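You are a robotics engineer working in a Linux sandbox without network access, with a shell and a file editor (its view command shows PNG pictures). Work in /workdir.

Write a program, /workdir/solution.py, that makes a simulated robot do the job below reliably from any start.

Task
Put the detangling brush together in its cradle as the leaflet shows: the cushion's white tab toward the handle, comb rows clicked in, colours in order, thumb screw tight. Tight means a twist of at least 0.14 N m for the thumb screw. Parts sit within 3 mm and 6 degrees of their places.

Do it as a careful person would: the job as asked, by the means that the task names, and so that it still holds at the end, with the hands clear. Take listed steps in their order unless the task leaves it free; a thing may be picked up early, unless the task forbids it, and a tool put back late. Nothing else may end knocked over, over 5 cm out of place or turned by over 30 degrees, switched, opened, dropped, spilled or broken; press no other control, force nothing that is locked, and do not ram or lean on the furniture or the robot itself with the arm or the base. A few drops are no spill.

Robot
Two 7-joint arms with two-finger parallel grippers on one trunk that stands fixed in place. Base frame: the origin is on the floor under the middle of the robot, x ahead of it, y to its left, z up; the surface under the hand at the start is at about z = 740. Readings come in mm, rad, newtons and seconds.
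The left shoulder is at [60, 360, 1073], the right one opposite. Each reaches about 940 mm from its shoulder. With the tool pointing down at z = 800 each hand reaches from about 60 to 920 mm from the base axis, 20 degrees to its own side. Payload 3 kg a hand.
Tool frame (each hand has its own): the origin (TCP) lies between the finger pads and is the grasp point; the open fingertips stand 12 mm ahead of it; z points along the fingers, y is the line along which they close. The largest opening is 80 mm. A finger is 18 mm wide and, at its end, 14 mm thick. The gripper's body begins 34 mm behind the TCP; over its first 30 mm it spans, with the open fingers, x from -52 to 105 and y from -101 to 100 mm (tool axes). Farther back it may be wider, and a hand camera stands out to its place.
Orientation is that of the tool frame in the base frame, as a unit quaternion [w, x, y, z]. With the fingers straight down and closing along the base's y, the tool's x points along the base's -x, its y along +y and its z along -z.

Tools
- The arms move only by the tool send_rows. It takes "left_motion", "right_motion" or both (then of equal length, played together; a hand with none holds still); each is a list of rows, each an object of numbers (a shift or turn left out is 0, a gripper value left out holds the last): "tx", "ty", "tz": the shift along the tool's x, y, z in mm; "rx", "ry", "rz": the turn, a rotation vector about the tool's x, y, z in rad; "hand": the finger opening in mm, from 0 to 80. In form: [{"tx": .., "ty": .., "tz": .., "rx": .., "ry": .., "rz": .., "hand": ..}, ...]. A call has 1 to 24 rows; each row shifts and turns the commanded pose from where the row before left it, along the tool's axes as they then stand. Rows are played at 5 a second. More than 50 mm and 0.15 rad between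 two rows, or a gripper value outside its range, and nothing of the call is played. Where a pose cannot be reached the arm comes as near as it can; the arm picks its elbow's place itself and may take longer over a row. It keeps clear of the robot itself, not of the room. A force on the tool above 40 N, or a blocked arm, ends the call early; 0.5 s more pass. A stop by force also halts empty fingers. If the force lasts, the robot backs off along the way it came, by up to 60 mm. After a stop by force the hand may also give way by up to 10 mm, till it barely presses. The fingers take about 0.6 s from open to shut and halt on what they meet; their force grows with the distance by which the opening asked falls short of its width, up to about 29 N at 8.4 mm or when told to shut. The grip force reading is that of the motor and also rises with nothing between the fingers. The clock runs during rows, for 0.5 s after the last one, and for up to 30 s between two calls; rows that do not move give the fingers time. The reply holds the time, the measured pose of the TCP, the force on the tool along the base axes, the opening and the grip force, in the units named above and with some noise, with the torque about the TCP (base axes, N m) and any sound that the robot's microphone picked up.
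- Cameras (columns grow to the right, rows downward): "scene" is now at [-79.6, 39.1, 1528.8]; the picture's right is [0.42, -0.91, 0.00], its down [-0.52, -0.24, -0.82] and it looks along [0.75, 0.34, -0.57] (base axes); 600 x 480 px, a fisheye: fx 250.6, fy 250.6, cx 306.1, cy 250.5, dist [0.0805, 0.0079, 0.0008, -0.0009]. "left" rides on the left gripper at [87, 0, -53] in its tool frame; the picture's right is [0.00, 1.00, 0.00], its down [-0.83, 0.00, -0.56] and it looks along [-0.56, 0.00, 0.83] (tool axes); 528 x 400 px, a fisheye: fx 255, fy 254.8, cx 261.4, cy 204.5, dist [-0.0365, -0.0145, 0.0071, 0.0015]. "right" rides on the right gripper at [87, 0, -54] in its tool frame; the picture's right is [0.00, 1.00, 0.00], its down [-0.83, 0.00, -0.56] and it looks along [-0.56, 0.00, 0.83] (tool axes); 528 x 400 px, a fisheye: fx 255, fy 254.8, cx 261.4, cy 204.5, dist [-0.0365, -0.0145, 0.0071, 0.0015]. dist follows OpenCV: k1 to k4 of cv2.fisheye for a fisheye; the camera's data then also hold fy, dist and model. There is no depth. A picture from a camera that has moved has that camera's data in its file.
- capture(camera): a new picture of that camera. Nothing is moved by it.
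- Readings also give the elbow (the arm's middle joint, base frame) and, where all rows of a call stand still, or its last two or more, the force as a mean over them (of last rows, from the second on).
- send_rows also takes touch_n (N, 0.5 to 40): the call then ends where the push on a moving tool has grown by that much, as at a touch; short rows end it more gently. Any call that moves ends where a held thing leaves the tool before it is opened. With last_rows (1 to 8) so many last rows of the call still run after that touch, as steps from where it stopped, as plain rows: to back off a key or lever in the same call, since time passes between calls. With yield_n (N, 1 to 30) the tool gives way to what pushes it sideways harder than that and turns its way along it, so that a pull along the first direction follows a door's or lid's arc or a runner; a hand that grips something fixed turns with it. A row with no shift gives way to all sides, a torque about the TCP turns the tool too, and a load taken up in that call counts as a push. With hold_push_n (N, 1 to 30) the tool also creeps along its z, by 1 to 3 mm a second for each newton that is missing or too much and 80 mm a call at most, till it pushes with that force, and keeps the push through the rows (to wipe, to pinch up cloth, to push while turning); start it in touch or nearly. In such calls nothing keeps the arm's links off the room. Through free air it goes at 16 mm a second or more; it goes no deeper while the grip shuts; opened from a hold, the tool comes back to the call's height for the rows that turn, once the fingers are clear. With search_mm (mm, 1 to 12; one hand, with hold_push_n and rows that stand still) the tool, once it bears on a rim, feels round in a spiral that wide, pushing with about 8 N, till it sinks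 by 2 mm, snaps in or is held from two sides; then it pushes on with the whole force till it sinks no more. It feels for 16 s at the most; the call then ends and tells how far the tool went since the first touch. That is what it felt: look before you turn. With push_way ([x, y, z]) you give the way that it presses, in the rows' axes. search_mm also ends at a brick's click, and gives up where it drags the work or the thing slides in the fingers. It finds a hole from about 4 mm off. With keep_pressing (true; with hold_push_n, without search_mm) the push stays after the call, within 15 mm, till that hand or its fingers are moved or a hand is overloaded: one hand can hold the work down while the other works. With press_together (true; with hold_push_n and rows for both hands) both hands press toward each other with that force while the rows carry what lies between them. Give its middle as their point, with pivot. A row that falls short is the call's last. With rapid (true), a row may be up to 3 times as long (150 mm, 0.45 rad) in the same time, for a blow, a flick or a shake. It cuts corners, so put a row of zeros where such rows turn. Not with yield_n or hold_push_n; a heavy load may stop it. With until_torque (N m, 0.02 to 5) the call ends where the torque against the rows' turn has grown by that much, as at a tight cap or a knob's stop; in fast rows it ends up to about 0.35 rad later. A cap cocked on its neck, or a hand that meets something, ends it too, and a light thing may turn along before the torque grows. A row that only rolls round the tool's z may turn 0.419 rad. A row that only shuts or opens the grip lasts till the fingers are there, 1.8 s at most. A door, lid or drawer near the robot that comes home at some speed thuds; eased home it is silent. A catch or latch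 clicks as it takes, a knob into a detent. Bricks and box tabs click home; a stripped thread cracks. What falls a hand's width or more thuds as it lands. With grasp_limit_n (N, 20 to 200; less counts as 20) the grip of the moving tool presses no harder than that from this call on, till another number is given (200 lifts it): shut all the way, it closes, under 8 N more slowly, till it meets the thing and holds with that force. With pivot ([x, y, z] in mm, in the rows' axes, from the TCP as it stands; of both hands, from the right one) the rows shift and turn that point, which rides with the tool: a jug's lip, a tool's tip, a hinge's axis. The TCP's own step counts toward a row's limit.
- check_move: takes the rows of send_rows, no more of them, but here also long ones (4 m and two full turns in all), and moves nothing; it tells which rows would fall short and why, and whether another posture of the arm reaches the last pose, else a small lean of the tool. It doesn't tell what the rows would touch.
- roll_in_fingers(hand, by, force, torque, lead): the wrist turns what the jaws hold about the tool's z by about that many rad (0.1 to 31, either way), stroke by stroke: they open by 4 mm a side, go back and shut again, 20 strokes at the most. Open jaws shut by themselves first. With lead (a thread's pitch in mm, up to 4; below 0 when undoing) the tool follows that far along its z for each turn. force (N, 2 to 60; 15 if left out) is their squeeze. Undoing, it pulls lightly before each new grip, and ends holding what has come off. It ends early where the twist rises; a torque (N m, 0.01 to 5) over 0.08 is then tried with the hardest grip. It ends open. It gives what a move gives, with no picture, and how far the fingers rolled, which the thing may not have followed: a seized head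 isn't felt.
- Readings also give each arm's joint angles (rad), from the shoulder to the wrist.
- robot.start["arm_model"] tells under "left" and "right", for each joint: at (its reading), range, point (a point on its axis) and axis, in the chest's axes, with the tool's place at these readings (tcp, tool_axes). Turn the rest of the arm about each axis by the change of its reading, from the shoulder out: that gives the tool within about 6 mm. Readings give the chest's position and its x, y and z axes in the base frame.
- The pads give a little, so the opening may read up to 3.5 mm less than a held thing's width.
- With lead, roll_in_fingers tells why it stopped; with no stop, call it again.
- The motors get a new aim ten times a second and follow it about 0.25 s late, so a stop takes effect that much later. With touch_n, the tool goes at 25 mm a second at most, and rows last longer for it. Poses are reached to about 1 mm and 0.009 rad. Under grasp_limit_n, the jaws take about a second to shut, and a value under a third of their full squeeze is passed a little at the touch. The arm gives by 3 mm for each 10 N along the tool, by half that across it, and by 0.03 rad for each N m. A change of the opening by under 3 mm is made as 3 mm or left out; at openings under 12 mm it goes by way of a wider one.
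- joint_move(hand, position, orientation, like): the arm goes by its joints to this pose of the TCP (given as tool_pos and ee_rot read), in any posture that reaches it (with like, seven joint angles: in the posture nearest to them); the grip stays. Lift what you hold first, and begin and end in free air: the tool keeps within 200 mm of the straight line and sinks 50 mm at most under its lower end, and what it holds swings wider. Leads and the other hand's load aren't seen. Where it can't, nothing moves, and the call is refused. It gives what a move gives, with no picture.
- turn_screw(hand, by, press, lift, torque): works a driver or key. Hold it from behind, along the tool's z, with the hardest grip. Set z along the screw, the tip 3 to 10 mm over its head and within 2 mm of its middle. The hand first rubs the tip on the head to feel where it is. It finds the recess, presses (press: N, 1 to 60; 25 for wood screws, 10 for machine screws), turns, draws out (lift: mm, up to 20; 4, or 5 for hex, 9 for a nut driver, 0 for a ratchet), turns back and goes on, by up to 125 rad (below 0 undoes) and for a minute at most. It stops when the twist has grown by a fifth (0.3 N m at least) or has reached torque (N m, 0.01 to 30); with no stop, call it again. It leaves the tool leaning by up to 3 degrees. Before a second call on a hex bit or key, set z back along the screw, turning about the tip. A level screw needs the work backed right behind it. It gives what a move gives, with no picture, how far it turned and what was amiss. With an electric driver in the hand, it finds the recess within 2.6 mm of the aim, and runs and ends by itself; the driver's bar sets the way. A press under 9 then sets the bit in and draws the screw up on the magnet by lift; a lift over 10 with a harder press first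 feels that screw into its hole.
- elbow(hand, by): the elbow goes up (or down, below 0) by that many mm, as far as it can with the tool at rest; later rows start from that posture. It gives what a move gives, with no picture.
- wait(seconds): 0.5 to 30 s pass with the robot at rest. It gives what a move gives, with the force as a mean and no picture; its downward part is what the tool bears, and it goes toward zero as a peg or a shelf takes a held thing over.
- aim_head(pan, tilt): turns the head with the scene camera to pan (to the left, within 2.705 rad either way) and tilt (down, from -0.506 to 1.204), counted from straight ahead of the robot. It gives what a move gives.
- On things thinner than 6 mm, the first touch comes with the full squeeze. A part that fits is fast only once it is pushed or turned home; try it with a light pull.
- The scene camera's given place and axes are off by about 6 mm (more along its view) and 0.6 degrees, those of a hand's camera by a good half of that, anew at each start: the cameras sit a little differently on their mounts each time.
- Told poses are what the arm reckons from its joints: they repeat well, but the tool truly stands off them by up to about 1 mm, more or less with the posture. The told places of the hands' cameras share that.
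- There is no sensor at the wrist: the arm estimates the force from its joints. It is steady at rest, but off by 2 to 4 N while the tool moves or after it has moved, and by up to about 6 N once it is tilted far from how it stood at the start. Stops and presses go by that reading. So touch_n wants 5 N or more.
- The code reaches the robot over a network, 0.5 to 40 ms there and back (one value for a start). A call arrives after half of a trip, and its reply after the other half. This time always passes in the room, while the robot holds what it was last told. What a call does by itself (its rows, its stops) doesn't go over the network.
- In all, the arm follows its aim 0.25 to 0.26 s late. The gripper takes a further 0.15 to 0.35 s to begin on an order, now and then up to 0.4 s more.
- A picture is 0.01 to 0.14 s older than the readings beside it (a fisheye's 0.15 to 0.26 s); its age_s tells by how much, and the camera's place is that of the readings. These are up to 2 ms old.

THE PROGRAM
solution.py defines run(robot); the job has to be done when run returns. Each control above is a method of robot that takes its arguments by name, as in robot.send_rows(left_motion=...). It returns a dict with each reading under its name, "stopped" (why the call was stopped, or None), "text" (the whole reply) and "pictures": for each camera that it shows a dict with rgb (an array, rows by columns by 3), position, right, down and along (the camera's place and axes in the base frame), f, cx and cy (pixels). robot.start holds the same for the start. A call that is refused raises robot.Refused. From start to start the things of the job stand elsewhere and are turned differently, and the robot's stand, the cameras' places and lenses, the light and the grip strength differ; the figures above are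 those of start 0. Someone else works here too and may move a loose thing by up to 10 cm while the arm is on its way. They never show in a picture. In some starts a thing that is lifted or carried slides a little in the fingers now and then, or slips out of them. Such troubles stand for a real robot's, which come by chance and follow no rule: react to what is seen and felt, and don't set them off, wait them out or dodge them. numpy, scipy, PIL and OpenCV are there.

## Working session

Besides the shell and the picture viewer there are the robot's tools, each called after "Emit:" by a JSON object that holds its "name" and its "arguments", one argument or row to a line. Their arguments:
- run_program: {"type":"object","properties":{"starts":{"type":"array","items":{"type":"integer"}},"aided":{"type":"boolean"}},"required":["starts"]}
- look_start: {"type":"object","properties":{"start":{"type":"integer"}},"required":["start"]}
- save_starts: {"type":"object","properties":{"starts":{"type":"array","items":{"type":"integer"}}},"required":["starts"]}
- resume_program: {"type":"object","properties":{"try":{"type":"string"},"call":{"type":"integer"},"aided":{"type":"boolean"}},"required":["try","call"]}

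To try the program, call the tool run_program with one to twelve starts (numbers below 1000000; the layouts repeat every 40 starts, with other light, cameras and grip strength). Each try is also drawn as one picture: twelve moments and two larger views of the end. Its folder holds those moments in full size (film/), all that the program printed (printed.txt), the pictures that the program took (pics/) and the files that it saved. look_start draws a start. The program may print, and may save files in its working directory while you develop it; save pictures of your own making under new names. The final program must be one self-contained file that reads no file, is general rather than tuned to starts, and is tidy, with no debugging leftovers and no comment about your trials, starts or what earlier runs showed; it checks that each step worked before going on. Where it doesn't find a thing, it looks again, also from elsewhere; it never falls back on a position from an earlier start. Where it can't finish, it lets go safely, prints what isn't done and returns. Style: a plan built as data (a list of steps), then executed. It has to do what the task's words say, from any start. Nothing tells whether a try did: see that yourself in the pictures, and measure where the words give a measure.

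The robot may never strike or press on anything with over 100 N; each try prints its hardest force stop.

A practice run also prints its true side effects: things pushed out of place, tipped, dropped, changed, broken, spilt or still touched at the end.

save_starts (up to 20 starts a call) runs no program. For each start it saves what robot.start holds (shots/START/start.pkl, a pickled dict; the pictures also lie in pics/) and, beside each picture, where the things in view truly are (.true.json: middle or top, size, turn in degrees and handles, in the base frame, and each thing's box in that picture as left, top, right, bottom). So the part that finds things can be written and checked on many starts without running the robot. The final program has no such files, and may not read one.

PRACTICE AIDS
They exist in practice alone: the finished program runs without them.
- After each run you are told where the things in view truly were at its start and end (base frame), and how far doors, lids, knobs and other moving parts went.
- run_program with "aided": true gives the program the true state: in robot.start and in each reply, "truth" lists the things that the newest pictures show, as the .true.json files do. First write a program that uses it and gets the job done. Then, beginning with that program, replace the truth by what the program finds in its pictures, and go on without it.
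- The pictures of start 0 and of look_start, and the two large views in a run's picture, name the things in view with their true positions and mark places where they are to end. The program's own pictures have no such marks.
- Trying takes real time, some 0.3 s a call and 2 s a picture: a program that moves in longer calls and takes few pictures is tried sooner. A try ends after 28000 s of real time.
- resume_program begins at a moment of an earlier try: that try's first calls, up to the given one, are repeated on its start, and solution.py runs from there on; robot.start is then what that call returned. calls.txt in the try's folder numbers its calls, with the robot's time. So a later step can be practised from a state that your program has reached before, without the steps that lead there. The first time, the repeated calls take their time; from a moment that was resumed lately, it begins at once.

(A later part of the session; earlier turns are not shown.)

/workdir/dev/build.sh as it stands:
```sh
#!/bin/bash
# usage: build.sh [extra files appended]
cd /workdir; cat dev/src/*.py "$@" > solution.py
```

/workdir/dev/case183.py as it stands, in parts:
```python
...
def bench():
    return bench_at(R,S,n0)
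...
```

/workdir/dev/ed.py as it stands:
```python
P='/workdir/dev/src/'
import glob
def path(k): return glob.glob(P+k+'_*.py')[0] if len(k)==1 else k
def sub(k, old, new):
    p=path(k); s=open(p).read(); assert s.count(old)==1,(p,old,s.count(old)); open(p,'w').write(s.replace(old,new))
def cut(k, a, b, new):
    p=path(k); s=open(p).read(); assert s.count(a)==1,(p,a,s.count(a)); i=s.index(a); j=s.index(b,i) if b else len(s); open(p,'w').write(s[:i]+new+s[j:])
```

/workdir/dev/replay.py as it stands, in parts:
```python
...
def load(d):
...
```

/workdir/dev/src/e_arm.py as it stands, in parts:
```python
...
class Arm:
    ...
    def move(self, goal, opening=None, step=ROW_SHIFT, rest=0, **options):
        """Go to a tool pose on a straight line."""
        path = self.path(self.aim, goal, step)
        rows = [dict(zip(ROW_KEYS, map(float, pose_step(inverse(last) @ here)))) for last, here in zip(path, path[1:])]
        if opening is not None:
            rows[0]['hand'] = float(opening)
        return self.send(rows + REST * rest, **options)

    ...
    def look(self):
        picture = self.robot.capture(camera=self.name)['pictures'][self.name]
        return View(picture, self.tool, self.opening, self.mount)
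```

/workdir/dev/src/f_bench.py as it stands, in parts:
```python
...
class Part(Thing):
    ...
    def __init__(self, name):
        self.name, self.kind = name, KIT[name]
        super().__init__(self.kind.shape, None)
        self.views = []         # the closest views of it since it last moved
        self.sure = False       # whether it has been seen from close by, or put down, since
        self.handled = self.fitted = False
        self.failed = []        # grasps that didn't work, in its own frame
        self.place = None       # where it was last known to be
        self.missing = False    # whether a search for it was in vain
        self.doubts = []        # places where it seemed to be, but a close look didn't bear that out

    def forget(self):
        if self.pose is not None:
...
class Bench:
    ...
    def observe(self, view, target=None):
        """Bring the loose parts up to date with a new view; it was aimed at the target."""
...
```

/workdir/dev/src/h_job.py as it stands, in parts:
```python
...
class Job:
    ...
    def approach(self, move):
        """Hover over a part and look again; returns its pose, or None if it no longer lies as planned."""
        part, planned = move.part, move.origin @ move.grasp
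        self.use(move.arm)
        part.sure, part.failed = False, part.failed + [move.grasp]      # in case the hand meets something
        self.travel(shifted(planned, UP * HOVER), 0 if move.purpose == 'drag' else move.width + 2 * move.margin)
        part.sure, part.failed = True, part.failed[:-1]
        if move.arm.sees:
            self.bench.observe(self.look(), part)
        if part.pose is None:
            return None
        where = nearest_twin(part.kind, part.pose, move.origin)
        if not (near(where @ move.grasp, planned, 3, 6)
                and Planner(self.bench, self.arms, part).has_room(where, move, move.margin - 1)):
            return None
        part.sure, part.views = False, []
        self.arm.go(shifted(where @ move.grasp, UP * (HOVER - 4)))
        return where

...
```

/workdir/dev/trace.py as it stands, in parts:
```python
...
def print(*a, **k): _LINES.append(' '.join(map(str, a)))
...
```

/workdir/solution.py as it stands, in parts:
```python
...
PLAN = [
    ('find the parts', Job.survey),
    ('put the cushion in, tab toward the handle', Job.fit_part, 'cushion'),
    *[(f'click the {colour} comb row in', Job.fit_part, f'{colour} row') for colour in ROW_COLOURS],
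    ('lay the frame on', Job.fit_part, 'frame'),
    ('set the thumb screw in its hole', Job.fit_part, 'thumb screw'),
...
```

```bash
cd /workdir && cat dev/src/d_vision*
```

```text
# ---------------------------------------------------------------- pictures

WOOD = np.array([188.0, 156.0, 112.0])      # every picture is balanced so that the table has this colour

BAND = 10.0                                 # width of the border round a thing that should not have its tone

# tone: middle and half width of the hue, then the ranges of saturation and value
TONES = {
    'red': (3, 11, (0.42, 1.5), (0.12, 2.0)),
    'orange': (23, 8, (0.64, 1.5), (0.42, 2.0)),
    'yellow': (49, 9, (0.48, 1.5), (0.20, 2.0)),
    'green': (112, 40, (0.22, 1.5), (0.10, 2.0)),
    'blue': (213, 32, (0.22, 1.5), (0.12, 2.0)),
    'pink': (-16, 20, (0.24, 0.66), (0.15, 2.0)),
    'purple': (277, 30, (0.14, 1.5), (0.08, 2.0)),
    'brown': (21, 8, (0.30, 0.80), (0.05, 0.62)),
    'black': (0, 400, (-1.0, 0.32), (-1.0, 0.40)),
    'white': (0, 400, (-1.0, 0.23), (0.45, 2.0)),
    'steel': (0, 400, (-1.0, 0.38), (0.10, 0.62)),
    'shaded pink': (-10, 22, (0.24, 0.85), (0.03, 2.0)),
    'shaded steel': (0, 400, (-1.0, 0.45), (0.10, 0.62)),
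    'wood': (34, 9, (0.20, 0.68), (0.25, 2.0)),
}


def ramp(values, width):
    return np.clip(values / width + 0.5, 0, 1)


def sample(image, pixels):
    """Values of an image at fractional pixels."""
    if not pixels.size:
        return np.zeros(pixels.shape[:-1] + image.shape[2:])
    flat = pixels.reshape(1, -1, 2).astype(np.float32)
    parts = [cv2.remap(image, flat[:, start:start + 30000], None, cv2.INTER_LINEAR, borderMode=cv2.BORDER_REPLICATE)[0]
             for start in range(0, flat.shape[1], 30000)]
    return np.concatenate(parts).reshape(pixels.shape[:-1] + image.shape[2:])


class View:
    """One picture of a hand camera. `mount` is that camera's correction, shared by all its views."""

    def __init__(self, picture, tool, opening, mount):
        self.lens = picture
        self.tool, self.opening, self.mount = tool, opening, mount
        axes = np.column_stack([picture['right'], picture['down'], picture['along']])
        self.told = pose(picture['position'], Rotation.from_matrix(axes).as_matrix())
        self.clear = self.clear_pixels()
        self.rgb = self.balanced(np.asarray(picture['rgb'], np.float32))
        self.hsv = cv2.cvtColor(cv2.GaussianBlur(self.rgb, (0, 0), 0.6) / 255, cv2.COLOR_RGB2HSV)
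        self.smooth = cv2.GaussianBlur(np.sqrt(self.rgb + 6) * 16, (0, 0), 0.6)
        self.maps = {}

    def camera(self, mount=None):
        return self.told @ small_pose(self.mount if mount is None else mount)

    def project(self, points, mount=None):
        local = apply(inverse(self.camera(mount)), points)
        spread = np.maximum(np.hypot(local[..., 0], local[..., 1]), 1e-9)
        angle = np.minimum(np.arctan2(spread, local[..., 2]), 1.5)
        bent = angle * np.polyval([*self.lens['dist'][::-1], 1.0], angle ** 2) / spread
        return np.stack([self.lens['cx'] + self.lens['f'] * bent * local[..., 0],
                         self.lens['cy'] + self.lens['fy'] * bent * local[..., 1]], -1)

    def paint(self, image, corners, value=1):
        """Fill the outlines of convex bodies, each given by its corners in the base frame."""
        for points in corners:
            pixels = np.clip(self.project(points), -2000, 2000)
            cv2.fillConvexPoly(image, cv2.convexHull(np.round(pixels * 16).astype(np.int32)), value, shift=4)
        return image

    def clear_pixels(self):
        """1 where the picture shows the room and not the lens's rim, the gripper or its fingers."""
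        rows, columns = self.lens['rgb'].shape[:2]
        v, u = np.mgrid[:rows, :columns]
        u, v = (u - self.lens['cx']) / self.lens['f'], (v - self.lens['cy']) / self.lens['f']
        clear = ((np.hypot(u, v) < 0.99) & (v < 0.66 - 0.28 * u ** 2)).astype(np.uint8)
        pieces = [shell(np.subtract(low, 0.6), np.add(high, 0.6), 50) + LEFT * self.opening / 2 for low, high in FINGER]
        return self.paint(clear, [apply(self.tool, piece * (1, side, 1)) for piece in pieces for side in (-1, 1)], 0)

    def balanced(self, rgb):
        h, s, v = cv2.split(cv2.cvtColor(rgb / 255, cv2.COLOR_RGB2HSV))
        wood = (self.clear > 0) & (np.abs(h - 36) < 11) & (np.abs(s - 0.42) < 0.2) & (v > 0.25)
        return rgb * (WOOD / np.median(rgb[wood], axis=0)).astype(np.float32) if wood.sum() > 2000 else rgb

    def likeness(self, tone):
        """From 0 to 1, how much each pixel has this tone."""
        if tone not in self.maps:
            hue, width, (pale, vivid), (dark, bright) = TONES[tone]
            h, s, v = cv2.split(self.hsv)
            if pale > 0.4:      # glare pales a vivid colour, but brightens it as well
                s = s * np.clip(2.2 * v - 0.5, 1.0, max(1.2, pale / 0.43))
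            self.maps[tone] = (ramp(width - np.abs(wrap(h - hue)), 6) * ramp(s - pale, 0.12) * ramp(vivid - s, 0.12)
                               * ramp(v - dark, 0.12) * ramp(bright - v, 0.12)).astype(np.float32)
        return self.maps[tone]

    def shows(self, pixels):
        inside = ((pixels > 1) & (pixels < np.array(self.clear.shape[::-1]) - 2)).all(-1)
        return inside & (sample(self.clear, pixels) > 0)


class Thing:
    """A shape at a pose. `slack` is how far a fit may move it: three shifts and three turns along `axes`."""

    def __init__(self, shape, where, slack=None, axes=LEVEL):
        self.shape, self.pose, self.axes = shape, where, axes
        self.slack = None if slack is None else np.array(slack, float)

    @property
    def middle(self):
        return apply(self.pose, self.shape.box.mean(0))

    def corners(self):
        return [apply(self.pose, points) for points in self.shape.corners]

    def skin(self, every=1):
        return apply(self.pose, self.shape.skin[0][::every])

    def distance(self, points):
        return self.shape.distance(apply(inverse(self.pose), points))

    def hides(self, points, eye):
        local = inverse(self.pose)
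        starts = apply(local, points)
        return self.shape.blocks_rays(starts, unit(apply(local, eye) - starts), near=1.0)

    def overlap(self, view):
        """From 0 to 1, how well the outline covers a patch of the thing's tone; None if it is out of view."""
        pixels = view.project(apply(self.pose, self.shape.body))
        if view.shows(pixels).mean() < 0.6:
            return None
        scale = view.lens['f'] / np.linalg.norm(view.camera()[:3, 3] - self.middle)
        inside, band = stamp(pixels[:, ::-1], view.clear.shape, self.shape.spacing / 2 * scale, BAND * scale)
        band *= 1 - cv2.dilate(inside, np.ones((3, 3), np.uint8), iterations=round(1.5 * scale))
        like = view.likeness(self.shape.tone) * view.clear
        return float((like * inside).sum() / ((inside * view.clear).sum() + 1.5 * (like * band).sum()))

    def support(self, view, others=()):
        """From 0 to 1, the share of the thing's visible edges that the view bears out."""
        points, _, found, weight = match_edges(view, self, others, 1.5)
        misses = np.linalg.norm(view.project(apply(self.pose, points)) - found, axis=1)
        return float(((weight > 0.08) & (misses < 1.0)).sum() / max(len(points), 20))

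    def marks(self, view):
        """From 0 to 1, how well the view shows the thing's pieces of another tone where they should be."""
        points, tones = self.shape.skin
        marked = tones != self.shape.tone
        if not marked.any():
            return 0.0
        points = apply(self.pose, points[marked])
        pixels = view.project(points[~self.hides(points, view.camera()[:3, 3])])
        return float((sample(view.likeness(tones[marked][0]), pixels) * view.shows(pixels)).sum() / (len(pixels) + 20))


def stamp(spots, size, spacing, width):
    """Masks of the area that these spots dot and of a band round it."""
    spots = np.round(spots).astype(int)
    spots = spots[((spots >= 0) & (spots < size)).all(1)]
    inside = np.zeros(size, np.uint8)
    inside[spots[:, 0], spots[:, 1]] = 1
    close, wide = (np.ones((2 * round(reach) + 1,) * 2, np.uint8) for reach in (spacing / 2 + 0.2, width))
    inside = cv2.morphologyEx(inside, cv2.MORPH_CLOSE, close)
    return inside.astype(np.float32), (cv2.dilate(inside, wide) - inside).astype(np.float32)


def sightings(view, shape, rest, centre, spans, grain, turns):
    """Slide and turn a shape's outline over the surface at `centre`: (overlap, pose), the best first."""
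    points = apply(resting(shape, rest, np.zeros(3)), shape.body)
    level = points[:, 2].mean()
    cells = lattice(*[np.arange(-span, span, grain) for span in spans], level)
    pixels = view.project(centre + cells)
    like = sample(view.likeness(shape.tone), pixels) * view.shows(pixels)
    if like.sum() * grain ** 2 < 80:
        return []
    sight = view.camera()[:3, 3] - centre
    parallax = (level - points[:, 2:]) * sight[:2] / sight[2]
    size = int((np.linalg.norm(points[:, :2], axis=1).max() + np.abs(parallax).max() + BAND) / grain) + 1
    found = []
    for yaw in range(0, 360, turns):
        spots = (points[:, :2] @ turn('z', yaw)[:2, :2].T + parallax) / grain + size
        inside, band = stamp(spots, (2 * size + 1,) * 2, shape.spacing / 2 / grain, BAND / grain)
        covered, spilt = (cv2.filter2D(like, -1, mask, borderType=cv2.BORDER_CONSTANT) for mask in (inside, band))
        overlap = covered / (inside.sum() + spilt)
        for _ in range(8):
            best = np.unravel_index(overlap.argmax(), overlap.shape)
            if overlap[best] < 0.15:
                break
            place = centre + cells[best] * (1, 1, 0)
            found.append((float(overlap[best]), resting(shape, turn('z', yaw) @ rest, place)))
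            cv2.circle(overlap, tuple(map(int, best[::-1])), size, 0, -1)
    return ranked(found)


def tumbled(views, shape, place):
    """Poses in any turn, over a place, at which a shape's outline covers its tone in all views: (overlap, pose)."""
    size = np.linalg.norm(np.ptp(shape.box, axis=0))
    across = np.arange(-size / 2 - 50, size / 2 + 50, 3)
    cells = place + np.stack([lattice(across, across, z) for z in range(0, 100, 3)])
    likes = [view.likeness(shape.tone) * view.clear for view in views]
    filled = np.all([sample(like, view.project(cells)) > 0.5 for view, like in zip(views, likes)], 0)
    labels, count = ndimage.label(filled)
    if not count:
        return []
    weights = np.exp(-((cells - place)[..., :2] ** 2).sum(-1) / 60 ** 2)
    centre = cells[labels == 1 + np.bincount(labels.ravel(), weights.ravel())[1:].argmax()].mean(0)
    grain = np.sqrt(len(shape.body)) * shape.spacing / 52
    side = int(1.6 * size / grain)
    crops = []
    for view, like in zip(views, likes):
        cell = grain * view.lens['f'] / np.linalg.norm(view.camera()[:3, 3] - centre)
        corner = view.project(centre) - cell * side / 2
        pixels = corner + cell * (np.moveaxis(np.indices((side, side)), 0, -1) + 0.5)
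        widened = cv2.dilate(like, np.ones((2 * int(cell / 3) + 1,) * 2, np.uint8))
        crops.append((view, corner, cell, sample(widened, pixels), view.shows(pixels)))
    random, middle = np.random.default_rng(0), shape.body.mean(0)
    points = random.permutation(shape.body)[:600] - middle

    def overlaps(steps):
        placed, total = points @ Rotation.from_rotvec(-steps[:, 3:]).as_matrix() + steps[:, None, :3], 0.0
        for view, corner, cell, patch, seen in crops:
            masks = np.zeros((len(steps), side, side), bool)
            spots = np.clip((view.project(placed) - corner) / cell, 0, side - 1).astype(int)
            masks[(np.arange(len(steps)), *spots.T)] = True
            total += (masks * patch).sum((1, 2)) / np.maximum(masks * seen, patch).sum((1, 2)).clip(1) / len(views)
        return total

    steps = np.column_stack([random.normal(centre, size / 30, (1500, 3)), Rotation.random(1500, random).as_rotvec()])
    steps = steps[np.argsort(-overlaps(steps))[:80]]
    best = overlaps(steps)
    for stride in np.geomspace(1, 0.12, 110):
        tried = steps + stride * random.normal(0, [size / 20] * 3 + [0.14] * 3, steps.shape)
        result = overlaps(tried)
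        steps[result > best], best = tried[result > best], np.maximum(result, best)
    return [(overlap, small_pose(step) @ pose(-middle)) for overlap, step in zip(best, steps)]


def ranked(entries):
    return sorted(entries, key=lambda entry: -entry[0])


def distinct(entries, differ, count):
    """The best few entries that differ from all better ones."""
    taken = []
    for entry in ranked(entries):
        if len(taken) < count and all(differ(entry, other) for other in taken):
            taken.append(entry)
    return taken


def match_edges(view, thing, others, reach):
    """Look across each visible edge of a thing for the step in the picture.

    Returns the edge points (own frame), their normals and found places in the picture, and a weight each.
    """
    eye = view.camera()[:3, 3]
    points, tangents, across, owner, rim = thing.shape.visible_edges(apply(inverse(thing.pose), eye))
    world = apply(thing.pose, points)
    pixels = view.project(world)
    along = unit(view.project(apply(thing.pose, points + 0.2 * tangents)) - pixels)
    normals = along[:, ::-1] * (1, -1)
    outward = view.project(apply(thing.pose, points + 0.2 * across)) - pixels
    normals *= np.where((normals * outward).sum(1) < 0, -1, 1)[:, None]
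    keep = view.shows(pixels + 2 * normals) & view.shows(pixels - 2 * normals)
    for other in others:
        keep[keep] = ~other.hides(world[keep], eye)
    points, pixels, along, normals, owner, rim = (c[keep] for c in (points, pixels, along, normals, owner, rim))
    if not len(points):
        return points, normals, pixels, np.zeros(0)

    offsets = np.arange(-reach - 2.5, reach + 2.6, 0.5)
    grid = (pixels[:, None, None] + offsets[None, :, None, None] * normals[:, None, None]
            + np.array([-1.0, 0, 1])[None, None, :, None] * along[:, None, None])
    profile = sample(view.smooth, grid).mean(2)
    step = np.linalg.norm(profile[:, 2:] - profile[:, :-2], axis=2)
    tones = np.array([block.tone for block in thing.shape.blocks])[owner]
    like = np.zeros(profile.shape[:2])
    for tone in set(tones):
        like[tones == tone] = sample(view.likeness(tone), grid[tones == tone]).mean(2)
    before, middle, after = step[:, 2:-4], step[:, 3:-3], step[:, 4:-2]
    inner, outer = like[:, :-8], like[:, 8:]
    fits = np.where(rim[:, None], np.clip(inner - outer, 0, 1) + 0.05 * inner, 0.5 * np.maximum(inner, outer) + 0.05)
    places = offsets[4:-4]
    score = ((middle >= before) & (middle > after)) * middle / (middle + 12) * fits
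    best = (score * np.exp(-0.5 * (places / reach) ** 2)).argmax(1)
    pick = np.arange(len(best)), best
    bend = np.minimum(before[pick] - 2 * middle[pick] + after[pick], -1e-6)
    found = places[best] + 0.25 * np.clip((before[pick] - after[pick]) / bend, -1, 1)
    return points, normals, pixels + found[:, None] * normals, score[pick]


def fit(thing, views, others=(), reaches=(5, 3, 2, 1.5), mount_slack=None):
    """Move a thing till its edges lie on those in the views; with `mount_slack`, the camera's mount too."""
    start, mount = thing.pose, views[0].mount
    slack = np.concatenate([thing.slack, mount_slack or []])
    state = np.concatenate([np.zeros(6), mount if mount_slack else []])
    probes = np.diag([0.01] * 3 + [1e-4] * 3)

    def misses(view, points, normals, found, step=0.0, shift=0.0):
        placed = apply(nudged(start, state[:6] + step, thing.axes), points)
        return ((view.project(placed, view.mount + shift) - found) * normals).sum(1)

    for reach in reaches:
        matches = [(view, *match_edges(view, thing, others, reach)) for view in views]
        for _ in range(3):
            matrix, vector = np.diag(slack ** -2.0), -state / slack ** 2
            for *match, weight in matches:
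                miss = misses(*match)
                slopes = [(misses(*match, step=probe) - miss) / probe.sum() for probe in probes]
                if mount_slack:
                    slopes += [(misses(*match, shift=probe) - miss) / probe.sum() for probe in probes]
                trusted = np.array(slopes) * weight / (1 + (miss / (0.4 * reach)) ** 2) ** 2
                matrix += trusted @ np.transpose(slopes)
                vector -= trusted @ miss
            state += np.linalg.solve(matrix, vector)
            if mount_slack:
                mount[:] = state[6:]
        thing.pose = nudged(start, state[:6], thing.axes)
    return thing
```

```bash
cd /workdir && cat > /tmp/e.py <<'EOF'
from ed import *
sub('f', """        self.doubts = []        # places where it seemed to be, but a close look didn't bear that out
""", """        self.doubts = []        # places where it seemed to be, but a close look didn't bear that out
        self.blind_spots = []   # places where the last look before a grasp didn't show it
""")
sub('h', """        if move.arm.sees:
            self.bench.observe(self.look(), part)
        if part.pose is None:
            return None
""", """        if move.arm.sees and all(np.linalg.norm(part.middle - spot) > 5 for spot in part.blind_spots):
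            self.bench.observe(self.look(), part)
        if part.pose is None:
            part.blind_spots.append(part.place)     # if it is found just there again, it was only hard to see
            return None
""")
EOF
./py /tmp/e.py && cat dev/stress4.py && grep -n "LOST" runs/044_start193/trace.txt | head -5 && grep -v '^ ' runs/044_start193/trace.txt | sed -n 1,60p | cut -c1-200
```

```text
# ======== dev stress: drop parts into the channel / on the rack / on other parts; force pinches on some ========
_rng = None; _drops = {}; _forced = {}
_pick = Job.pick
def _pick2(j, move, where):
    global _rng
    if _rng is None: _rng = np.random.default_rng(int(abs(j.robot.start['right_tool_pos'][0] * 977 + j.arms[0].mount[0] * 1e4)) + STRESS_SEED)
    name = move.part.name
    _pick(j, move, where)
    was = _forced.pop(name, None)
    if was is not None: print('PICKED after drop', name, 'forced' if was else 'free', 'PINCH' if not any(move.width == h.width for h in move.part.kind.holds) else '')
    if was is None and _drops.get(name, 0) < STRESS.get(name, STRESS['row']):
        b = j.bench; others = [p for p in b.loose() if p.pose is not None and p is not move.part and p.shape is not SCREW and b.before_leaflet(p.middle) > 70]
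        for _ in range(30):
            if others and _rng.random() < 0.3: at = others[_rng.integers(len(others))].middle + [*_rng.uniform(-18, 18, 2), 0]
            else: at = apply(b.back.pose, [_rng.uniform(-50, 110), _rng.uniform(45, 115), 0])
            goal = shifted(where, np.array([*at[:2], b.table + 48]) - apply(where, move.part.shape.box.mean(0))) @ j.held.grasp
            if j.arm.reaches(goal): break
        else: return
        _drops[name] = _drops.get(name, 0) + 1
        j.travel(goal); j.arm.grip(j.held.width + 10); j.arm.send(REST * 3); j.arm.move(shifted(j.arm.aim, UP * 20)); j.arm.grip(0)
        _forced[name] = bool(_rng.random() < FORCE)
        raise Stopped(f'DROPPED at {apply(inverse(b.back.pose), at)[:2].round()}')
Job.pick = _pick2
_next = next_move
def next_move(bench, arms, part):
    if _forced.get(part.name):
        m = Planner(bench, arms, part).pinching()
        if m: print(f'   forced pinch w{m.width:.1f} m{m.margin}'); return m
        print('NO PINCH', part.name)
    return _next(bench, arms, part)
STRESS_SEED = 0; FORCE = 0.6
STRESS = {'cushion': 1, 'row': 1, 'frame': 1, 'thumb screw': 0}
66:   #287 approach -> REPLAN orange row LOST true [769.0, -423.0, 744.0]
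71:   #305 approach -> REPLAN orange row LOST true [769.0, -423.0, 744.0]
76:   #322 approach -> REPLAN orange row LOST true [769.0, -423.0, 744.0]
81:   #340 approach -> REPLAN orange row LOST true [769.0, -423.0, 744.0]
86:   #358 approach -> REPLAN orange row LOST true [769.0, -423.0, 744.0]
#87 t125 approach shift right w41 m5.0 lean 0 cushion [ 509.8 -101.7  746.4] r0/0 ov 0.94 sup 0.95 nv3 err [0.8 0.3 0.4] ttilt 0
put the cushion in, tab toward the handle: DROPPED at [-165.   72.]
#100 t148 lay_back op 0.0 held True
#105 t156 seek cushion
#116 t173 approach shift right w40.96506913311157 m5.0 lean 0 cushion [711.8  43.3 746.5] r0/0 ov 0.88 sup 0.40 nv3 err [-1.2 10.3 -8.5] ttilt 0
#119 t186 approach shift right w40.954597472009254 m5.0 lean 0 cushion [713.6  33.8 755.3] r0/0 ov 0.87 sup 0.90 nv3 err [0.6 0.8 0.3] ttilt 0
PICKED after drop cushion forced PINCH
#133 t224 approach fit right w41 m5.0 lean 0 cushion [ 472.  -261.8  746.5] r0/0  err [ 1.  -1.8  0.5] ttilt 0
#163 t268 approach shift right w36.5 m5.0 lean 0 red row [568.2   1.6 744.4] r0/0 ov 0.94 sup 0.77 nv3 err [1.2 0.6 0.4] ttilt 90
click the red comb row in: DROPPED at [ 29. 112.]
#177 t293 lay_back op 0.0 held True
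#182 t301 seek red row
#193 t323 approach shift right w36.65745838638634 m5.0 lean 0 red row [ 762.4 -141.8  752.7] r0/17 ov 0.96 sup 0.84 nv3 err [1.4 0.2 0.7] ttilt 72
PICKED after drop red row forced PINCH
#206 t356 approach tip right w36.5 m5.0 lean 51 red row [ 472.1 -261.5  744.4] r0/0  err [ 0.1 -0.5  0.4] ttilt 90
#220 t378 approach fit right w36.5 m5.0 lean 0 red row [ 472.1 -261.5  756.6] r1/0  err [-0.9  1.5 -0.4] ttilt 0
#253 t423 approach shift right w36.5 m5.0 lean 0 orange row [ 658.4 -384.8  744.4] r0/0 ov 0.80 sup 0.75 nv3 err [1.4 0.2 0.4] ttilt 90
click the orange comb row in: DROPPED at [251. 105.]
#266 t450 lay_back op 0.0 held True
#271 t457 seek orange row
#283 t474 approach shift right w32.5 m5.0 lean 0 orange row [ 770.7 -423.5  744.4] r0/0 ov 0.81 sup 0.69 nv3 err [ 1.7 -0.5  0.4] ttilt 90
#287 t483 seek orange row
#300 t507 approach shift right w32.5 m5.0 lean 0 orange row [ 770.7 -423.3  744.4] r0/0 ov 0.80 sup 0.74 nv2 err [ 1.7 -0.3  0.4] ttilt 90
#305 t516 seek orange row
#317 t540 approach shift right w32.5 m5.0 lean 0 orange row [ 770.7 -423.5  744.4] r0/0 ov 0.78 sup 0.73 nv2 err [ 1.7 -0.5  0.4] ttilt 90
#322 t549 seek orange row
#335 t574 approach shift right w32.5 m5.0 lean 0 orange row [ 770.5 -423.5  744.4] r0/0 ov 0.79 sup 0.70 nv2 err [ 1.5 -0.5  0.4] ttilt 90
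#340 t583 seek orange row
#353 t606 approach shift right w32.5 m5.0 lean 0 orange row [ 770.7 -423.4  744.4] r0/0 ov 0.79 sup 0.77 nv2 err [ 1.7 -0.4  0.4] ttilt 90
#358 t616 seek orange row
#371 t639 approach shift right w32.5 m5.0 lean 0 orange row [ 770.7 -423.2  744.4] r0/0 ov 0.78 sup 0.74 nv2 err [ 1.7 -0.2  0.4] ttilt 90
#376 t648 seek orange row
#388 t671 approach shift right w32.5 m5.0 lean 0 orange row [ 770.7 -423.4  744.4] r0/0 ov 0.79 sup 0.69 nv2 err [ 1.7 -0.4  0.4] ttilt 90
click the orange comb row in: the orange row did not get to its place
#393 t680 lay_back op 42.9 held False
#397 t694 seek orange row
#410 t710 approach shift right w32.5 m5.0 lean 0 orange row [ 770.9 -423.3  744.4] r0/0 ov 0.77 sup 0.73 nv2 err [ 1.9 -0.3  0.4] ttilt 90
#414 t718 seek orange row
#425 t739 approach shift right w32.5 m5.0 lean 0 orange row [ 770.6 -423.3  744.4] r0/0 ov 0.78 sup 0.72 nv2 err [ 1.6 -0.3  0.4] ttilt 90
#430 t749 seek orange row
#441 t770 approach shift right w32.5 m5.0 lean 0 orange row [ 770.5 -423.3  744.4] r0/0 ov 0.79 sup 0.69 nv2 err [ 1.5 -0.3  0.4] ttilt 90
#446 t779 seek orange row
#459 t802 approach shift right w32.5 m5.0 lean 0 orange row [ 770.7 -423.5  744.4] r0/0 ov 0.79 sup 0.68 nv2 err [ 1.7 -0.5  0.4] ttilt 90
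#464 t811 seek orange row
#476 t834 approach shift right w32.5 m5.0 lean 0 orange row [ 770.6 -423.3  744.4] r0/0 ov 0.79 sup 0.71 nv2 err [ 1.6 -0.3  0.4] ttilt 90
#481 t843 seek orange row
#494 t865 approach shift right w32.5 m5.0 lean 0 orange row [ 770.6 -423.1  744.4] r0/0 ov 0.81 sup 0.74 nv2 err [ 1.6 -0.1  0.4] ttilt 90
#499 t874 seek orange row
#512 t898 approach shift right w32.5 m5.0 lean 0 orange row [ 770.7 -423.4  744.4] r0/0 ov 0.78 sup 0.72 nv2 err [ 1.7 -0.4  0.4] ttilt 90
click the orange comb row in: the orange row did not get to its place
#517 t907 lay_back op 42.9 held False
#521 t921 seek orange row
#532 t935 approach shift right w32.5 m5.0 lean 0 orange row [ 770.6 -423.2  744.4] r0/0 ov 0.81 sup 0.76 nv2 err [ 1.6 -0.2  0.4] ttilt 90
#536 t944 seek orange row
#547 t966 approach shift right w32.5 m5.0 lean 0 orange row [ 770.6 -423.3  744.4] r0/0 ov 0.80 sup 0.76 nv2 err [ 1.6 -0.3  0.4] ttilt 90
#552 t975 seek orange row
#564 t998 approach shift right w32.5 m5.0 lean 0 orange row [ 770.8 -423.2  744.4] r0/0 ov 0.79 sup 0.75 nv2 err [ 1.8 -0.2  0.4] ttilt 90
#569 t1008 seek orange row
#582 t1032 approach shift right w32.5 m5.0 lean 0 orange row [ 770.6 -423.4  744.4] r0/0 ov 0.78 sup 0.76 nv2 err [ 1.6 -0.4  0.4] ttilt 90
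#587 t1041 seek orange row
```

```bash
cd /workdir && dev/build.sh dev/trace.py dev/stress4.py && python3 -c "import ast;ast.parse(open('solution.py').read())"
```

```text
(no output)
```

Emit:
{"name": "run_program", "arguments": {
  "starts": [193,183,165,149],
  "aided": true
}}

```text
start 193: the program ran to its end; ended at 1731 s after 924 calls; force stops 0; side effects: none; picture: runs/045_start193/film.png
truly, at the start (base frame, mm): brush cushion middle [509.0, -102.0, 746.0], turned 59.0 degrees; brush frame middle [803.0, 11.0, 744.0], turned 105.0 degrees; red comb row middle [567.0, 1.0, 744.0], turned 57.0 degrees; orange comb row middle [657.0, -385.0, 744.0], turned 19.0 degrees; yellow comb row middle [819.0, -199.0, 744.0], turned 178.0 degrees; green comb row middle [712.0, 40.0, 744.0], turned -122.0 degrees; blue comb row middle [740.0, -373.0, 744.0], turned -64.0 degrees; thumb screw middle [712.0, -313.0, 751.0], turned -108.0 degrees; thumb nut middle [616.0, -472.0, 747.0], turned -90.0 degrees; thumb nut middle [676.0, -472.0, 747.0], turned -90.0 degrees; brush back middle [641.0, -188.0, 755.0], turned -90.0 degrees; mill stand middle [681.0, -602.0, 810.0], turned -90.0 degrees; hair towel middle [752.0, 239.0, 761.0], its own corners [[828.0, 315.0, 743.0], [760.0, 258.0, 743.0], [613.0, 293.0, 778.0], [716.0, 117.0, 746.0]], 28% lying open; crank middle [773.0, -463.0, 759.0], turned -5.0 degrees
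truly, at the end (base frame, mm): brush cushion middle [641.0, -134.0, 763.0], turned -91.0 degrees; brush frame middle [641.0, -143.0, 766.0], turned -90.0 degrees; red comb row middle [641.0, -99.0, 777.0], turned -90.0 degrees; orange comb row middle [641.0, -115.0, 777.0], turned -91.0 degrees; yellow comb row middle [641.0, -131.0, 777.0], turned 89.0 degrees; green comb row middle [641.0, -147.0, 777.0], turned 89.0 degrees; blue comb row middle [641.0, -163.0, 777.0], turned -91.0 degrees; thumb screw middle [641.0, -195.0, 769.0], turned -123.0 degrees; thumb nut middle [616.0, -472.0, 747.0], turned -90.0 degrees; thumb nut middle [676.0, -472.0, 747.0], turned -90.0 degrees
TIGHT 14 troubles

start 183: the program ran to its end; ended at 1749 s after 876 calls; force stops 0; side effects: none; picture: runs/045_start183/film.png
truly, at the start (base frame, mm): brush cushion middle [513.0, 195.0, 746.0], turned -40.0 degrees; brush frame middle [673.0, 176.0, 744.0], turned 12.0 degrees; red comb row middle [658.0, -222.0, 744.0], turned -4.0 degrees; orange comb row middle [747.0, 81.0, 747.0], turned 0.0 degrees; yellow comb row middle [776.0, 163.0, 744.0], turned 103.0 degrees; green comb row middle [446.0, -46.0, 744.0], turned 23.0 degrees; blue comb row middle [679.0, 17.0, 745.0], turned 177.0 degrees; thumb screw middle [788.0, 0.0, 751.0], turned -6.0 degrees; thumb nut middle [626.0, -322.0, 747.0], turned -90.0 degrees; thumb nut middle [566.0, -322.0, 747.0], turned -90.0 degrees; crank middle [723.0, -314.0, 759.0], turned -5.0 degrees; brush back middle [591.0, -38.0, 755.0], turned -90.0 degrees; hair towel middle [702.0, 389.0, 761.0], its own corners [[778.0, 465.0, 743.0], [710.0, 408.0, 743.0], [563.0, 443.0, 778.0], [666.0, 266.0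, 746.0]], 28% lying open; mill stand middle [631.0, -452.0, 810.0], turned -90.0 degrees; bridge bar middle [746.0, -452.0, 745.0], turned -87.0 degrees; leaflet middle [918.0, 19.0, 873.0], turned -89.0 degrees
truly, at the end (base frame, mm): brush cushion middle [592.0, 16.0, 763.0], turned -90.0 degrees; brush frame middle [592.0, 6.0, 766.0], turned -90.0 degrees; red comb row middle [592.0, 51.0, 777.0], turned 90.0 degrees; orange comb row middle [592.0, 35.0, 777.0], turned -90.0 degrees; yellow comb row middle [592.0, 19.0, 777.0], turned 90.0 degrees; green comb row middle [592.0, 3.0, 777.0], turned 90.0 degrees; blue comb row middle [592.0, -13.0, 777.0], turned -90.0 degrees; thumb screw middle [591.0, -46.0, 769.0], turned -101.0 degrees; thumb nut middle [566.0, -322.0, 747.0], turned -90.0 degrees; coarse sieve middle [566.0, -602.0, 753.0], turned -90.0 degrees; mill stand middle [631.0, -452.0, 810.0], turned -90.0 degrees; thumb nut middle [626.0, -322.0, 747.0], turned -90.0 degrees
TIGHT 14 troubles

start 165: the program ran to its end; ended at 1802 s after 908 calls; force stops 0; side effects: none; picture: runs/045_start165/film.png
truly, at the start (base frame, mm): brush cushion middle [404.0, 174.0, 746.0], turned -143.0 degrees; brush frame middle [678.0, 206.0, 744.0], turned -1.0 degrees; red comb row middle [692.0, -199.0, 744.0], turned 35.0 degrees; orange comb row middle [644.0, 31.0, 748.0], turned -15.0 degrees; yellow comb row middle [740.0, 153.0, 744.0], turned 59.0 degrees; green comb row middle [751.0, -24.0, 747.0], turned 0.0 degrees; blue comb row middle [701.0, 275.0, 744.0], turned 158.0 degrees; thumb screw middle [690.0, -71.0, 751.0], turned -170.0 degrees; brush back middle [591.0, 12.0, 755.0], turned -90.0 degrees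; thumb nut middle [566.0, -272.0, 747.0], turned -90.0 degrees; thumb nut middle [626.0, -272.0, 747.0], turned -90.0 degrees; crank middle [723.0, -264.0, 759.0], turned -5.0 degrees; hair towel middle [702.0, 439.0, 761.0], its own corners [[778.0, 515.0, 743.0], [710.0, 458.0, 743.0], [563.0, 493.0, 778.0], [666.0, 316.0, 746.0]], 28% lying open; mill stand middle [631.0, -402.0, 810.0], turned -90.0 degrees
truly, at the end (base frame, mm): brush cushion middle [591.0, 66.0, 763.0], turned -90.0 degrees; brush frame middle [591.0, 55.0, 766.0], turned -90.0 degrees; red comb row middle [591.0, 100.0, 777.0], turned -90.0 degrees; orange comb row middle [591.0, 84.0, 777.0], turned -91.0 degrees; yellow comb row middle [591.0, 68.0, 777.0], turned 90.0 degrees; green comb row middle [591.0, 52.0, 777.0], turned -90.0 degrees; blue comb row middle [591.0, 36.0, 777.0], turned -90.0 degrees; thumb screw middle [591.0, 4.0, 769.0], turned -130.0 degrees; coarse sieve middle [566.0, -552.0, 753.0], turned -90.0 degrees; mill stand middle [631.0, -402.0, 810.0], turned -90.0 degrees; thumb nut middle [566.0, -272.0, 747.0], turned -90.0 degrees; fine sieve middle [656.0, -552.0, 753.0], turned -90.0 degrees; thumb nut middle [626.0, -272.0, 747.0], turned -90.0 degrees
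TIGHT 15 troubles

start 149: the program ran to its end; ended at 1737 s after 883 calls; force stops 0; side effects: none; picture: runs/045_start149/film.png
truly, at the start (base frame, mm): brush cushion middle [477.0, 108.0, 746.0], turned -146.0 degrees; brush frame middle [645.0, 96.0, 744.0], turned 6.0 degrees; red comb row middle [543.0, -236.0, 744.0], turned 23.0 degrees; orange comb row middle [698.0, -244.0, 744.0], turned -165.0 degrees; yellow comb row middle [782.0, -274.0, 744.0], turned 43.0 degrees; green comb row middle [772.0, 138.0, 744.0], turned -62.0 degrees; blue comb row middle [785.0, 29.0, 744.0], turned -7.0 degrees; thumb screw middle [586.0, -321.0, 751.0], turned 33.0 degrees; thumb nut middle [566.0, -372.0, 747.0], turned -90.0 degrees; thumb nut middle [626.0, -372.0, 747.0], turned -90.0 degrees; hair towel middle [701.0, 339.0, 761.0], its own corners [[778.0, 415.0, 743.0], [710.0, 358.0, 743.0], [563.0, 393.0, 778.0], [666.0, 217.0, 746.0]], 28% lying open; mill stand middle [631.0, -502.0, 810.0], turned -90.0 degrees; crank middle [723.0, -363.0, 759.0], turned -5.0 degrees; brush back middle [591.0, -88.0, 755.0], turned -90.0 degrees; bridge bar middle [746.0, -502.0, 745.0], turned -87.0 degrees; leaflet middle [933.0, -32.0, 873.0], turned -90.0 degrees
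truly, at the end (base frame, mm): brush cushion middle [592.0, -33.0, 763.0], turned -90.0 degrees; brush frame middle [592.0, -43.0, 766.0], turned -90.0 degrees; red comb row middle [592.0, 1.0, 777.0], turned -90.0 degrees; orange comb row middle [592.0, -15.0, 777.0], turned -90.0 degrees; yellow comb row middle [592.0, -31.0, 777.0], turned -90.0 degrees; green comb row middle [592.0, -47.0, 777.0], turned -91.0 degrees; blue comb row middle [592.0, -63.0, 777.0], turned -91.0 degrees; thumb screw middle [591.0, -95.0, 769.0], turned -112.0 degrees; thumb nut middle [566.0, -372.0, 747.0], turned -90.0 degrees; mill stand middle [631.0, -502.0, 810.0], turned -90.0 degrees; thumb nut middle [626.0, -372.0, 747.0], turned -90.0 degrees; coarse sieve middle [566.0, -652.0, 753.0], turned -90.0 degrees
TIGHT 15 troubles
```

```bash
cd /workdir; for s in 193 183 165 149; do echo "== $s"; grep -v '^[# ]' runs/045_start$s/trace.txt | cut -c1-160; grep -c LOST runs/045_start$s/trace.txt; done; grep -n -A8 "orange row LOST" runs/045_start193/trace.txt | cut -c1-200 | head -40
```

```text
== 193
put the cushion in, tab toward the handle: DROPPED at [-130.  -80.]
PICKED after drop cushion free 
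put the cushion in, tab toward the handle: the right arm was stopped: stopped in row 8 (right hand): the held thing left the tool; the commanded pose is now the
click the red comb row in: DROPPED at [102.  85.]
PICKED after drop red row forced PINCH
click the orange comb row in: DROPPED at [82. 64.]
PICKED after drop orange row free 
click the yellow comb row in: DROPPED at [106.  56.]
PICKED after drop yellow row forced PINCH
click the green comb row in: DROPPED at [  6. 105.]
PICKED after drop green row forced PINCH
click the green comb row in: the right arm was stopped: stopped in row 1 (right hand): the held thing left the tool; the commanded pose is now the measured one
click the blue comb row in: the right arm was stopped: stopped in row 3 (right hand): the held thing left the tool; the commanded pose is now the measured one
lay the frame on: the right arm was stopped: stopped in row 4 (right hand): the held thing left the tool; the commanded pose is now the measured one
The brush is together and its screw is tight.
END calls 924 t 1731 cpu 236
1
== 183
put the cushion in, tab toward the handle: DROPPED at [-38.  77.]
PICKED after drop cushion forced PINCH
click the red comb row in: DROPPED at [-6. 78.]
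PICKED after drop red row free 
click the orange comb row in: DROPPED at [21. 53.]
PICKED after drop orange row forced PINCH
click the orange comb row in: the right arm was stopped: stopped in row 24 (right hand): the held thing left the tool; the commanded pose is now the measured on
click the yellow comb row in: DROPPED at [-27.  59.]
PICKED after drop yellow row free 
click the green comb row in: DROPPED at [46. 59.]
PICKED after drop green row free 
click the blue comb row in: DROPPED at [-44.  67.]
PICKED after drop blue row forced PINCH
lay the frame on: the left arm was stopped: stopped in row 8 (left hand): the held thing left the tool; the commanded pose is now the measured one
The brush is together and its screw is tight.
END calls 876 t 1749 cpu 269
0
== 165
put the cushion in, tab toward the handle: the right arm was stopped: stopped in row 7 (right hand): the held thing left the tool; the commanded pose is now the
click the red comb row in: DROPPED at [-25.  57.]
PICKED after drop red row free 
click the orange comb row in: DROPPED at [38. 76.]
PICKED after drop orange row forced PINCH
click the orange comb row in: the orange row has slid in the fingers
click the yellow comb row in: DROPPED at [-15.  51.]
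PICKED after drop yellow row free 
click the green comb row in: DROPPED at [75. 99.]
PICKED after drop green row forced PINCH
click the blue comb row in: DROPPED at [-124.   96.]
click the blue comb row in: DROPPED at [  8. 113.]
PICKED after drop blue row free 
click the blue comb row in: the blue row has slid in the fingers
PICKED after drop frame forced PINCH
The brush is together and its screw is tight.
END calls 908 t 1802 cpu 279
0
== 149
put the cushion in, tab toward the handle: DROPPED at [-16.  61.]
PICKED after drop cushion forced PINCH
click the red comb row in: DROPPED at [103.  64.]
PICKED after drop red row free 
click the orange comb row in: DROPPED at [-49.  88.]
PICKED after drop orange row forced PINCH
click the yellow comb row in: DROPPED at [-143.   39.]
PICKED after drop yellow row free 
click the green comb row in: DROPPED at [-49.  94.]
PICKED after drop green row free 
click the blue comb row in: DROPPED at [51. 55.]
PICKED after drop blue row forced PINCH
click the blue comb row in: the right arm was stopped: stopped in row 15 (right hand): the held thing left the tool; the commanded pose is now the measured one
lay the frame on: DROPPED at [-33.  57.]
PICKED after drop frame forced PINCH
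The brush is together and its screw is tight.
END calls 883 t 1737 cpu 262
1
```

```bash
cd /workdir && ls dev; grep -ln "resume\|replay" dev/*.py; sed -n 255,290p runs/044_start193/calls.txt | cut -c1-140
```

```text
aimstats.py
base0.py
bias.py
bias2.py
build.sh
calls.py
cam0.py
case183.py
confstats.py
dbg1.py
dbg2.py
dims.py
durs.py
ed.py
ends.py
exp1.py
explib.py
expo.py
final_a.py
final_b.py
final_c.py
flip.py
fliptest.py
geo0.pkl
geofit.py
leaflets.py
lean1.py
lean2.py
lib.py
mosaic.py
obstest.py
ovstats.py
percep.py
plantest.py
postures.py
prooftest.py
pushstats.py
relief.py
replay.py
rimstats.py
screwset.py
screwstats.py
show.py
sighttest.py
src
src_v0
src_v1
src_v10
src_v2
src_v3
src_v4
src_v5
src_v6
src_v7
src_v8
src_v9
stress.py
stress2.py
stress3.py
stress4.py
tab.py
tones.py
tonestats.py
trace.py
troubles.sh
twist.py
v.py
dev/aimstats.py
dev/calls.py
dev/case183.py
dev/dbg1.py
dev/dbg2.py
dev/dims.py
dev/fliptest.py
dev/leaflets.py
dev/lean1.py
dev/lean2.py
dev/obstest.py
dev/prooftest.py
dev/relief.py
dev/replay.py
dev/screwset.py
dev/show.py
dev/sighttest.py
dev/tones.py
dev/trace.py
dev/v.py
255 434.9 s send_rows
256 435.0 s capture
257 438.1 s send_rows
258 440.0 s send_rows
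259 441.7 s send_rows
260 443.2 s send_rows
261 444.2 s send_rows
262 445.4 s send_rows
263 446.9 s send_rows
264 448.0 s send_rows
265 448.9 s send_rows
266 450.4 s send_rows
267 451.5 s send_rows
268 453.0 s send_rows
269 453.9 s send_rows
270 456.5 s send_rows
271 457.4 s joint_move
272 460.2 s send_rows
273 461.1 s send_rows
274 461.1 s capture
275 464.5 s send_rows
276 465.4 s send_rows
277 466.3 s send_rows
278 466.3 s capture
279 469.1 s send_rows
280 471.8 s send_rows
281 472.9 s send_rows
282 473.9 s send_rows
283 473.9 s capture
284 478.4 s send_rows
285 481.9 s send_rows
286 482.8 s send_rows
287 482.8 s capture
288 491.0 s send_rows
289 494.5 s send_rows
290 495.4 s send_rows
```

```bash
cd /workdir && cat > /tmp/mk.py <<'EOF'
import pickle, numpy as np
S = pickle.load(open('runs/044_start193/state.pkl','rb'))
s = S[274]; s2 = S[283]
print(s.keys(), s['fitted'], s['mount'], {k: v is None for k, v in s['poses'].items()})
L = lambda a: None if a is None else np.asarray(a).tolist()
open('dev/resume193.py','w').write(f'''
# ======== dev: resume with a known bench ========
def _resume(j):
    b = j.bench
    b.table = {float(s['table'])}
    b.leaflet = (np.array({L(s['leaflet'][0])}), np.array({L(s['leaflet'][1])}))
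    b.clutter = np.array({L(s['clutter'])}); b.large = np.array({L(s['large'])}); b.wood = np.array({L(s['wood'])}, np.float32)
    for k, v in { {k: L(v) for k, v in s['poses'].items()} }.items():
        b.parts[k].pose = None if v is None else np.array(v)
    for k in {s['fitted']}: b.parts[k].fitted = True
    b.parts['orange row'].place = np.array([750., -420, b.table]); b.parts['orange row'].handled = True
    j.arms[0].mount[:] = {L(s['mount'])}; j.arms[0].clicks = 1; j.arms[1].sees = False
PLAN[0] = ('resume', _resume)
''')
EOF
./py /tmp/mk.py && dev/build.sh dev/trace.py dev/resume193.py && python3 -c "import ast;ast.parse(open('solution.py').read())"
```

```text
dict_keys(['mount', 'poses', 'fitted', 'views', 'held', 'caller', 'table', 'leaflet', 'clutter', 'large', 'wood', 'truth']) ['cushion', 'red row'] [-0.0144607  -1.46809613  0.79872669 -0.00600628  0.00398371 -0.00539073] {'brush back': False, 'rack': False, 'holder': False, 'cushion': False, 'red row': False, 'orange row': True, 'yellow row': False, 'green row': False, 'blue row': False, 'frame': False, 'thumb screw': False}
```

Emit:
{"name": "resume_program", "arguments": {
  "try": "044_start193",
  "call": 271,
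  "aided": true
}}

```text
start 193: the program ran to its end; ended at 1468 s after 497 calls; force stops 0; side effects: none; picture: runs/046_start193/film.png
truly, at the start (base frame, mm): brush cushion middle [509.0, -102.0, 746.0], turned 59.0 degrees; brush frame middle [803.0, 11.0, 744.0], turned 105.0 degrees; red comb row middle [567.0, 1.0, 744.0], turned 57.0 degrees; orange comb row middle [657.0, -385.0, 744.0], turned 19.0 degrees; yellow comb row middle [819.0, -199.0, 744.0], turned 178.0 degrees; green comb row middle [712.0, 40.0, 744.0], turned -122.0 degrees; blue comb row middle [740.0, -373.0, 744.0], turned -64.0 degrees; thumb screw middle [712.0, -313.0, 751.0], turned -108.0 degrees; thumb nut middle [616.0, -472.0, 747.0], turned -90.0 degrees; thumb nut middle [676.0, -472.0, 747.0], turned -90.0 degrees; brush back middle [641.0, -188.0, 755.0], turned -90.0 degrees; mill stand middle [681.0, -602.0, 810.0], turned -90.0 degrees; hair towel middle [752.0, 239.0, 761.0], its own corners [[828.0, 315.0, 743.0], [760.0, 258.0, 743.0], [613.0, 293.0, 778.0], [716.0, 117.0, 746.0]], 28% lying open; crank middle [773.0, -463.0, 759.0], turned -5.0 degrees
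truly, at the end (base frame, mm): brush cushion middle [642.0, -134.0, 763.0], turned -90.0 degrees; brush frame middle [643.0, -143.0, 766.0], turned -90.0 degrees; red comb row middle [642.0, -99.0, 777.0], turned 91.0 degrees; orange comb row middle [642.0, -115.0, 777.0], turned 90.0 degrees; yellow comb row middle [642.0, -131.0, 777.0], turned -90.0 degrees; green comb row middle [642.0, -147.0, 777.0], turned -90.0 degrees; blue comb row middle [642.0, -163.0, 777.0], turned -89.0 degrees; thumb screw middle [642.0, -195.0, 769.0], turned -114.0 degrees; thumb nut middle [616.0, -472.0, 747.0], turned -90.0 degrees; thumb nut middle [676.0, -472.0, 747.0], turned -90.0 degrees
TIGHT 1 troubles
```

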